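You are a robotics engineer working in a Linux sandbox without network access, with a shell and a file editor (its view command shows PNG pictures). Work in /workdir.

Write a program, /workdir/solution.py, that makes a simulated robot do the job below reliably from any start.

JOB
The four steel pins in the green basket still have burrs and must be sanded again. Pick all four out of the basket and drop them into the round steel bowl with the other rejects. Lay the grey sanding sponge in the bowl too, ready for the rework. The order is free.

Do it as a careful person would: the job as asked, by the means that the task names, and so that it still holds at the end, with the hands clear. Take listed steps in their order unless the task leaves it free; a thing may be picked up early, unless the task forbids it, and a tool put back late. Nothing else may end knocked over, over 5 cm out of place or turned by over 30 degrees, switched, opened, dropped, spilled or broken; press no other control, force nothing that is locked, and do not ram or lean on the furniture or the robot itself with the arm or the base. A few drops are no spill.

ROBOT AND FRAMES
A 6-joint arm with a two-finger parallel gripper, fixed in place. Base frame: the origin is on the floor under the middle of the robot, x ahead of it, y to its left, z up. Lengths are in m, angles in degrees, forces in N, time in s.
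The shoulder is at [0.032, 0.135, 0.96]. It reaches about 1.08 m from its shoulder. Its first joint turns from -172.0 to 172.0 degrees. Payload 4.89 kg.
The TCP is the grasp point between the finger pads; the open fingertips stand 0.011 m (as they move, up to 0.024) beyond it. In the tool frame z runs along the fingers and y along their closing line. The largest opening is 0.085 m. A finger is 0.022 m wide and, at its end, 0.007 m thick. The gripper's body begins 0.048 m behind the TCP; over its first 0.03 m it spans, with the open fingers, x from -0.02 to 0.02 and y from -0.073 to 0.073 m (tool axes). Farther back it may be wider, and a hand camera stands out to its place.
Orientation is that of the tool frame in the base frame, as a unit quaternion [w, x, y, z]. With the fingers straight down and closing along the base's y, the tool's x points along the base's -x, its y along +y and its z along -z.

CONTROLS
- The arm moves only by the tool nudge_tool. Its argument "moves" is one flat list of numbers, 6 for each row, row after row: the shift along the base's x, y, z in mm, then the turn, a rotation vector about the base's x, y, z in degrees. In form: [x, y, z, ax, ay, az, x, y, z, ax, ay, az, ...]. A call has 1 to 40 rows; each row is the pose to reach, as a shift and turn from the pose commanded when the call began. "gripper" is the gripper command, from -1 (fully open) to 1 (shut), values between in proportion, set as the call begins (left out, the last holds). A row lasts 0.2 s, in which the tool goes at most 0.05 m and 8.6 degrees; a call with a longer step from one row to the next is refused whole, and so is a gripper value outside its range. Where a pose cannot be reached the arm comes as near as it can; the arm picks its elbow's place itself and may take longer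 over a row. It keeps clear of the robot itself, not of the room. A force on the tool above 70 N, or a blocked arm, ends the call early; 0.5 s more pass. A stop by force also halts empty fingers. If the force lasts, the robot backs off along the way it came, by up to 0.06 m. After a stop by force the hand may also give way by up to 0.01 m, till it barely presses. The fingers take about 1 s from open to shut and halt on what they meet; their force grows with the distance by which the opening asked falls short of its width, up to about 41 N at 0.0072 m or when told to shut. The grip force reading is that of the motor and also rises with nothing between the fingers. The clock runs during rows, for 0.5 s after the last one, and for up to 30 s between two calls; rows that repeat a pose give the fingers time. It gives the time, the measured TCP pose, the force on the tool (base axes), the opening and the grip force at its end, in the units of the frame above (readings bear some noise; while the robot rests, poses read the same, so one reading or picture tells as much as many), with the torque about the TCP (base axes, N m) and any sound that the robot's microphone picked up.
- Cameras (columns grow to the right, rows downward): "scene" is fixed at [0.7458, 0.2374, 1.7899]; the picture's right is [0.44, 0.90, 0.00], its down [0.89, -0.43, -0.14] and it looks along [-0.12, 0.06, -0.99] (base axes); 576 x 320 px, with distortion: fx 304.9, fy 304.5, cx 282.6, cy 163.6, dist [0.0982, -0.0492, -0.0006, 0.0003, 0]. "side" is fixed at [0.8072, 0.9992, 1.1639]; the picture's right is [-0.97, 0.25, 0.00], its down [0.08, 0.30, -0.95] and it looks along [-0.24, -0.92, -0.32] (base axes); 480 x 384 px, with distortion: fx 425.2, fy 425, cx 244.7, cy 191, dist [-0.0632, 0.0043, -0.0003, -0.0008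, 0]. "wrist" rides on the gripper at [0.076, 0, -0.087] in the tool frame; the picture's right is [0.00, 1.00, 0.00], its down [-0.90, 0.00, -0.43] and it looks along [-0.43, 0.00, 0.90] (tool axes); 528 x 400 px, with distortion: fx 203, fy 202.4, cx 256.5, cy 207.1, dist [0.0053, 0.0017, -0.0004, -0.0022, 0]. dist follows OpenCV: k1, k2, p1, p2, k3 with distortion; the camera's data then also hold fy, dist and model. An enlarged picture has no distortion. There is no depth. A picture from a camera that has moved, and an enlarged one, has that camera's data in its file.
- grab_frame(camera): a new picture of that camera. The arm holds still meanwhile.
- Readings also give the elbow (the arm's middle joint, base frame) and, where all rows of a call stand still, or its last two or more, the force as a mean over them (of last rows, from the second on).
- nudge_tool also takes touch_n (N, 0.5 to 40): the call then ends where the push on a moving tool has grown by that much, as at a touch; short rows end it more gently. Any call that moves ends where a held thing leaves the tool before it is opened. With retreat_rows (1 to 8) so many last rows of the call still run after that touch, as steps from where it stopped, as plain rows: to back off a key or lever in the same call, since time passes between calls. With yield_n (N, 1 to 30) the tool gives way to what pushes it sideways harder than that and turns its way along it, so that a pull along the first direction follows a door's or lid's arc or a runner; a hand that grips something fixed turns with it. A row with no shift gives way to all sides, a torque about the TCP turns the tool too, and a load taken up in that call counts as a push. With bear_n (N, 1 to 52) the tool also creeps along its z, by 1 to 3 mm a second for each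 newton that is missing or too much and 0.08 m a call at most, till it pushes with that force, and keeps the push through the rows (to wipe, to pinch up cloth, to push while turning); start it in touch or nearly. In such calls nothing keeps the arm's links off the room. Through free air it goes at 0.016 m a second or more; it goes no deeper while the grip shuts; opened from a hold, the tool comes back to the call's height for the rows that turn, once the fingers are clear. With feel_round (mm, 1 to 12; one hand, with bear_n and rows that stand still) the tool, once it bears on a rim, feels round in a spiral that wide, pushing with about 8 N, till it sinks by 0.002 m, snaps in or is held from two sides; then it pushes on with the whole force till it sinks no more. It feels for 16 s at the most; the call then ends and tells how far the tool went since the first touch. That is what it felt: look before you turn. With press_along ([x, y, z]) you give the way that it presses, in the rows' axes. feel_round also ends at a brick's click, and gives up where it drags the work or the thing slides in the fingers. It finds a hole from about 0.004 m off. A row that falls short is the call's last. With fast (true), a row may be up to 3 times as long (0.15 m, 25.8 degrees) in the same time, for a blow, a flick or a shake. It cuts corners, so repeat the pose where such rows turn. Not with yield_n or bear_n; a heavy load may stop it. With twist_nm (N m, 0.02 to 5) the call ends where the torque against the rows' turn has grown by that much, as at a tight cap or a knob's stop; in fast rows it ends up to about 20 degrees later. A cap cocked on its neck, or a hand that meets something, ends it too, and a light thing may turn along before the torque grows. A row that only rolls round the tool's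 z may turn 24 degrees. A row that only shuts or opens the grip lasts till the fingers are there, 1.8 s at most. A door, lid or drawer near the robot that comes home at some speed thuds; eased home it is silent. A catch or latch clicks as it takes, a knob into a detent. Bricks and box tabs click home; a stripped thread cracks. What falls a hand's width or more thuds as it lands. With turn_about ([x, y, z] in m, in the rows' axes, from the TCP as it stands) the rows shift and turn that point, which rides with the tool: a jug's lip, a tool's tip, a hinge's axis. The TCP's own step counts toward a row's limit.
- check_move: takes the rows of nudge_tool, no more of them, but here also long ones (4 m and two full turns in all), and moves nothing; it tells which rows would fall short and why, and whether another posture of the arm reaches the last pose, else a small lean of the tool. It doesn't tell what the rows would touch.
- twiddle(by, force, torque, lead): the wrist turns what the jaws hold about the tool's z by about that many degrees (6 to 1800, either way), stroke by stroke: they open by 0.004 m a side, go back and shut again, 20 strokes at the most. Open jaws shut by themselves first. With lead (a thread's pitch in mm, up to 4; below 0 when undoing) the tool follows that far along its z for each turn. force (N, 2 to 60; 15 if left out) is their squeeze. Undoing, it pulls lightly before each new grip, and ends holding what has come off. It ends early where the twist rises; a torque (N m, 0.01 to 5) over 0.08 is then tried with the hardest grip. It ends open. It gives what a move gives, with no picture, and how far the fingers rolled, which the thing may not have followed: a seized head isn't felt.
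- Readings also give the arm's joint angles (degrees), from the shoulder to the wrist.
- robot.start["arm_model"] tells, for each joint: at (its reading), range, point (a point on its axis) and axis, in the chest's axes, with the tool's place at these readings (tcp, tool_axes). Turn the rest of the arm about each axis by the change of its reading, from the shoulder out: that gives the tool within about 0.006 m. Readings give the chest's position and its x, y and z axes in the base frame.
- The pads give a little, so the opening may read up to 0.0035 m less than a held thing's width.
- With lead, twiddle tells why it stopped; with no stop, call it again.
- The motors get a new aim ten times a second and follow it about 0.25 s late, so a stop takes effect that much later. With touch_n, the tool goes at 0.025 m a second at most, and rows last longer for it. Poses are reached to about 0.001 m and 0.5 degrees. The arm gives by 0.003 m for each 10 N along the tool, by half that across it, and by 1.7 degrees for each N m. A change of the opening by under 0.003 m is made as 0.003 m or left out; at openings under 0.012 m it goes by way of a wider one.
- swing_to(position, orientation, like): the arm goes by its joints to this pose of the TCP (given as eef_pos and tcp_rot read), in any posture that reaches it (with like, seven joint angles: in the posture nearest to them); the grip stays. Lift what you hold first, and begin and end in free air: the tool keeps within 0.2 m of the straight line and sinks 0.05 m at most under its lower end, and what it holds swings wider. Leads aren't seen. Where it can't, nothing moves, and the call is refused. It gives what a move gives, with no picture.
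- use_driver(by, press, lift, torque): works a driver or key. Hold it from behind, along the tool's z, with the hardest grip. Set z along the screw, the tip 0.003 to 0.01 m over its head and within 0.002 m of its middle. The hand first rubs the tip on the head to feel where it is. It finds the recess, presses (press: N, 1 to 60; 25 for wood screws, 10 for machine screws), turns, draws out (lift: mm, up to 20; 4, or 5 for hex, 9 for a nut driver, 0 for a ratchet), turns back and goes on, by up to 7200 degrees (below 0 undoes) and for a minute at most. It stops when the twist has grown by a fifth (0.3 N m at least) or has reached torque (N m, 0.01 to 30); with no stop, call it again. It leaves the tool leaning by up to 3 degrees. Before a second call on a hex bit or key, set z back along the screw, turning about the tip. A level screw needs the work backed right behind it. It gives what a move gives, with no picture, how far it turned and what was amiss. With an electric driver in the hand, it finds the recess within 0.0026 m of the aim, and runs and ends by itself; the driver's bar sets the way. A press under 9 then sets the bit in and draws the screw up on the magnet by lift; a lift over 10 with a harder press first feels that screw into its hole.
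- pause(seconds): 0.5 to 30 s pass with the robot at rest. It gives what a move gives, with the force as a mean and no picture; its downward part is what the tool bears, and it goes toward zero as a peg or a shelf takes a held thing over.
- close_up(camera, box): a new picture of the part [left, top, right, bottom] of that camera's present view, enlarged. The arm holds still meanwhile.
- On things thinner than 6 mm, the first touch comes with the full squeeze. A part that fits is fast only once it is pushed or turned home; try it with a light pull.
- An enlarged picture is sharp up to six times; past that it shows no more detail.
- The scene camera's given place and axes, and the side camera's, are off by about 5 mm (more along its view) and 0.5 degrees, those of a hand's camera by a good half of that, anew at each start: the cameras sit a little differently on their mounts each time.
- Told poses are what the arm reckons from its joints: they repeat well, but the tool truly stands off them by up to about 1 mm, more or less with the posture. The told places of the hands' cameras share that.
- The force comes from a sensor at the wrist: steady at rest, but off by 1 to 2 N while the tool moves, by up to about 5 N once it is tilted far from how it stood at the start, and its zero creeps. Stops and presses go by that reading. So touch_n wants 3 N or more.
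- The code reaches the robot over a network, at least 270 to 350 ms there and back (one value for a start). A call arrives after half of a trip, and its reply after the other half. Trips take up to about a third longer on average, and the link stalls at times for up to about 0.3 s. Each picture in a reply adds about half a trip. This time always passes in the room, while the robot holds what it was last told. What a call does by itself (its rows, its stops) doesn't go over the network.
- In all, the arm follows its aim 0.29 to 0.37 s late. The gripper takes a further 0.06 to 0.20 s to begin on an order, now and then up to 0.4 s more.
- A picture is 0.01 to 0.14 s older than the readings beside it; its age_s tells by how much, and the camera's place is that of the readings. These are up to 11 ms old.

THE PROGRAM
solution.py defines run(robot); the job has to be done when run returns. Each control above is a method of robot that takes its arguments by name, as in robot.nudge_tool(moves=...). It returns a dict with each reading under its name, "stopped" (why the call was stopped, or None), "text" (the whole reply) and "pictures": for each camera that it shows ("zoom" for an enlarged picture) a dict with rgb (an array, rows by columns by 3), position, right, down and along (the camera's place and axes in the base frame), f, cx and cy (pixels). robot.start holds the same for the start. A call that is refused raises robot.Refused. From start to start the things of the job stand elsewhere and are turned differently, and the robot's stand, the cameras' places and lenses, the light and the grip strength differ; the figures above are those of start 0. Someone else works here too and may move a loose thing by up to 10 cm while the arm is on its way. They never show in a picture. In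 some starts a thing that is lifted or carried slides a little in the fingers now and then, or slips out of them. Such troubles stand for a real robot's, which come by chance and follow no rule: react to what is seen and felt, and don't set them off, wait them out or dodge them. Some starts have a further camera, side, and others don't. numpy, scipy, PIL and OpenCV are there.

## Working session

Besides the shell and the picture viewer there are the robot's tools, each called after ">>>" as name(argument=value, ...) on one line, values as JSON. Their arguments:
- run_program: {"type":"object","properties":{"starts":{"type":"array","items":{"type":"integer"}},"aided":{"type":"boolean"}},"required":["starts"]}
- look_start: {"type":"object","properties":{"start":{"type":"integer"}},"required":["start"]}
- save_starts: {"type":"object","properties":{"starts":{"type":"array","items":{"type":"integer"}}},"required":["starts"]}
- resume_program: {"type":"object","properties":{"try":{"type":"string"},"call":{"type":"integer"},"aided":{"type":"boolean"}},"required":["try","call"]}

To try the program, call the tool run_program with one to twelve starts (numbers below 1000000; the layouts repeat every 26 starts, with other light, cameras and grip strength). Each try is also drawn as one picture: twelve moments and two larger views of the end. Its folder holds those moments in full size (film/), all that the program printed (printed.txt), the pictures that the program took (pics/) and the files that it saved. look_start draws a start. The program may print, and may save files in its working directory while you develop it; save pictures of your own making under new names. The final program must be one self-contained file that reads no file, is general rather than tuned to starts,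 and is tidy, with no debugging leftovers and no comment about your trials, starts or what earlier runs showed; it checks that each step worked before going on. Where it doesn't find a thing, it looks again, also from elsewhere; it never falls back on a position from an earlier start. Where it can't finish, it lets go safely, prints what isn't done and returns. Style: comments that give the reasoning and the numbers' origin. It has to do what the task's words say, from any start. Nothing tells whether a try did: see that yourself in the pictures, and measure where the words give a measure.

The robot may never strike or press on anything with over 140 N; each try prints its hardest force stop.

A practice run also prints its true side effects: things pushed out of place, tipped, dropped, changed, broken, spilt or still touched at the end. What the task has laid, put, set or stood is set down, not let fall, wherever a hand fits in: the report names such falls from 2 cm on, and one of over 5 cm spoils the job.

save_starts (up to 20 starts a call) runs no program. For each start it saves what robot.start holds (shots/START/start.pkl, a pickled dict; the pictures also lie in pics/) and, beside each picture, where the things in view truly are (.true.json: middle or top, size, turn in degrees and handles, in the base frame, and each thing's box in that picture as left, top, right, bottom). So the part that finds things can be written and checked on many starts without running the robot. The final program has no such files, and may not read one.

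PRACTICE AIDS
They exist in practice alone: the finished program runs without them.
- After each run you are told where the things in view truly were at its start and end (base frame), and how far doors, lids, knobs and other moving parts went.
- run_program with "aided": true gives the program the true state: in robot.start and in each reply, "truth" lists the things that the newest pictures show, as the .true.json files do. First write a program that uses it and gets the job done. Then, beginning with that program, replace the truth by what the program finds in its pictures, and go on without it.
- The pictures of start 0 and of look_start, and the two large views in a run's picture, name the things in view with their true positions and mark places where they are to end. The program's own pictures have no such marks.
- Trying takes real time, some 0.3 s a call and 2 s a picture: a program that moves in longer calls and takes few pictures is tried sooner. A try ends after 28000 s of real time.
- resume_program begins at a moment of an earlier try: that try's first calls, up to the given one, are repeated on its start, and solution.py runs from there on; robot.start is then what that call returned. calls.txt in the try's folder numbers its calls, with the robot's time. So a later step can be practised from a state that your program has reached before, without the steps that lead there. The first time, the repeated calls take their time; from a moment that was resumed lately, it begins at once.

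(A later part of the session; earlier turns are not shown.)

View /workdir/runs/022_start123457/film.png

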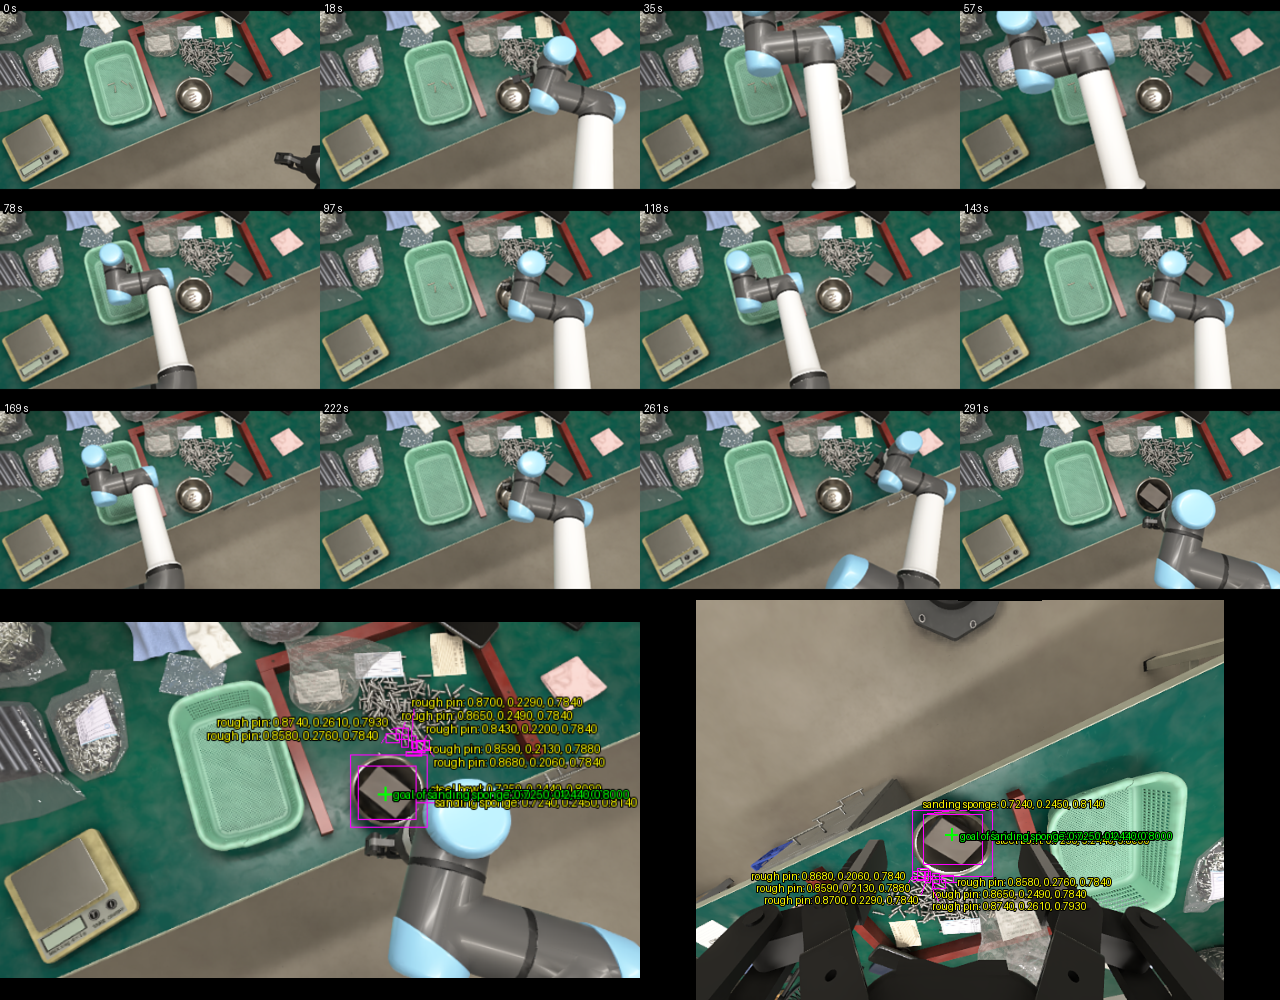

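```bash
cd /workdir && md5sum solution.py && ls runs/022_start40 runs/022_start40/film && tail -3 runs/022_start40/calls.txt && for r in runs/022_*; do echo "$r: $(tr '\n' ';' < $r/printed.txt)"; done
```

```text
58b9b366ba60a536d2ccdf5eb378e5b1  solution.py
runs/022_start40:
calls.txt
film
film.png
pics
printed.txt
solution.py

runs/022_start40/film:
00_0s.png
01_21s.png
02_37s.png
03_49s.png
04_67s.png
05_90s.png
06_112s.png
07_143s.png
08_170s.png
09_191s.png
10_227s.png
11_263s.png
169 259.2 s close_up
170 259.6 s grab_frame
171 262.6 s nudge_tool
runs/022_start123457: done: the pins and the sponge are in the bowl;
runs/022_start133: done: the pins and the sponge are in the bowl;
runs/022_start2048: done: the pins and the sponge are in the bowl;
runs/022_start271828: done: the pins and the sponge are in the bowl;
runs/022_start31416: done: the pins and the sponge are in the bowl;
runs/022_start40: done: the pins and the sponge are in the bowl;
runs/022_start4711: done: the pins and the sponge are in the bowl;
runs/022_start57: done: the pins and the sponge are in the bowl;
runs/022_start640021: done: the pins and the sponge are in the bowl;
runs/022_start65003: done: the pins and the sponge are in the bowl;
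runs/022_start9090: done: the pins and the sponge are in the bowl;
runs/022_start909091: done: the pins and the sponge are in the bowl;
```

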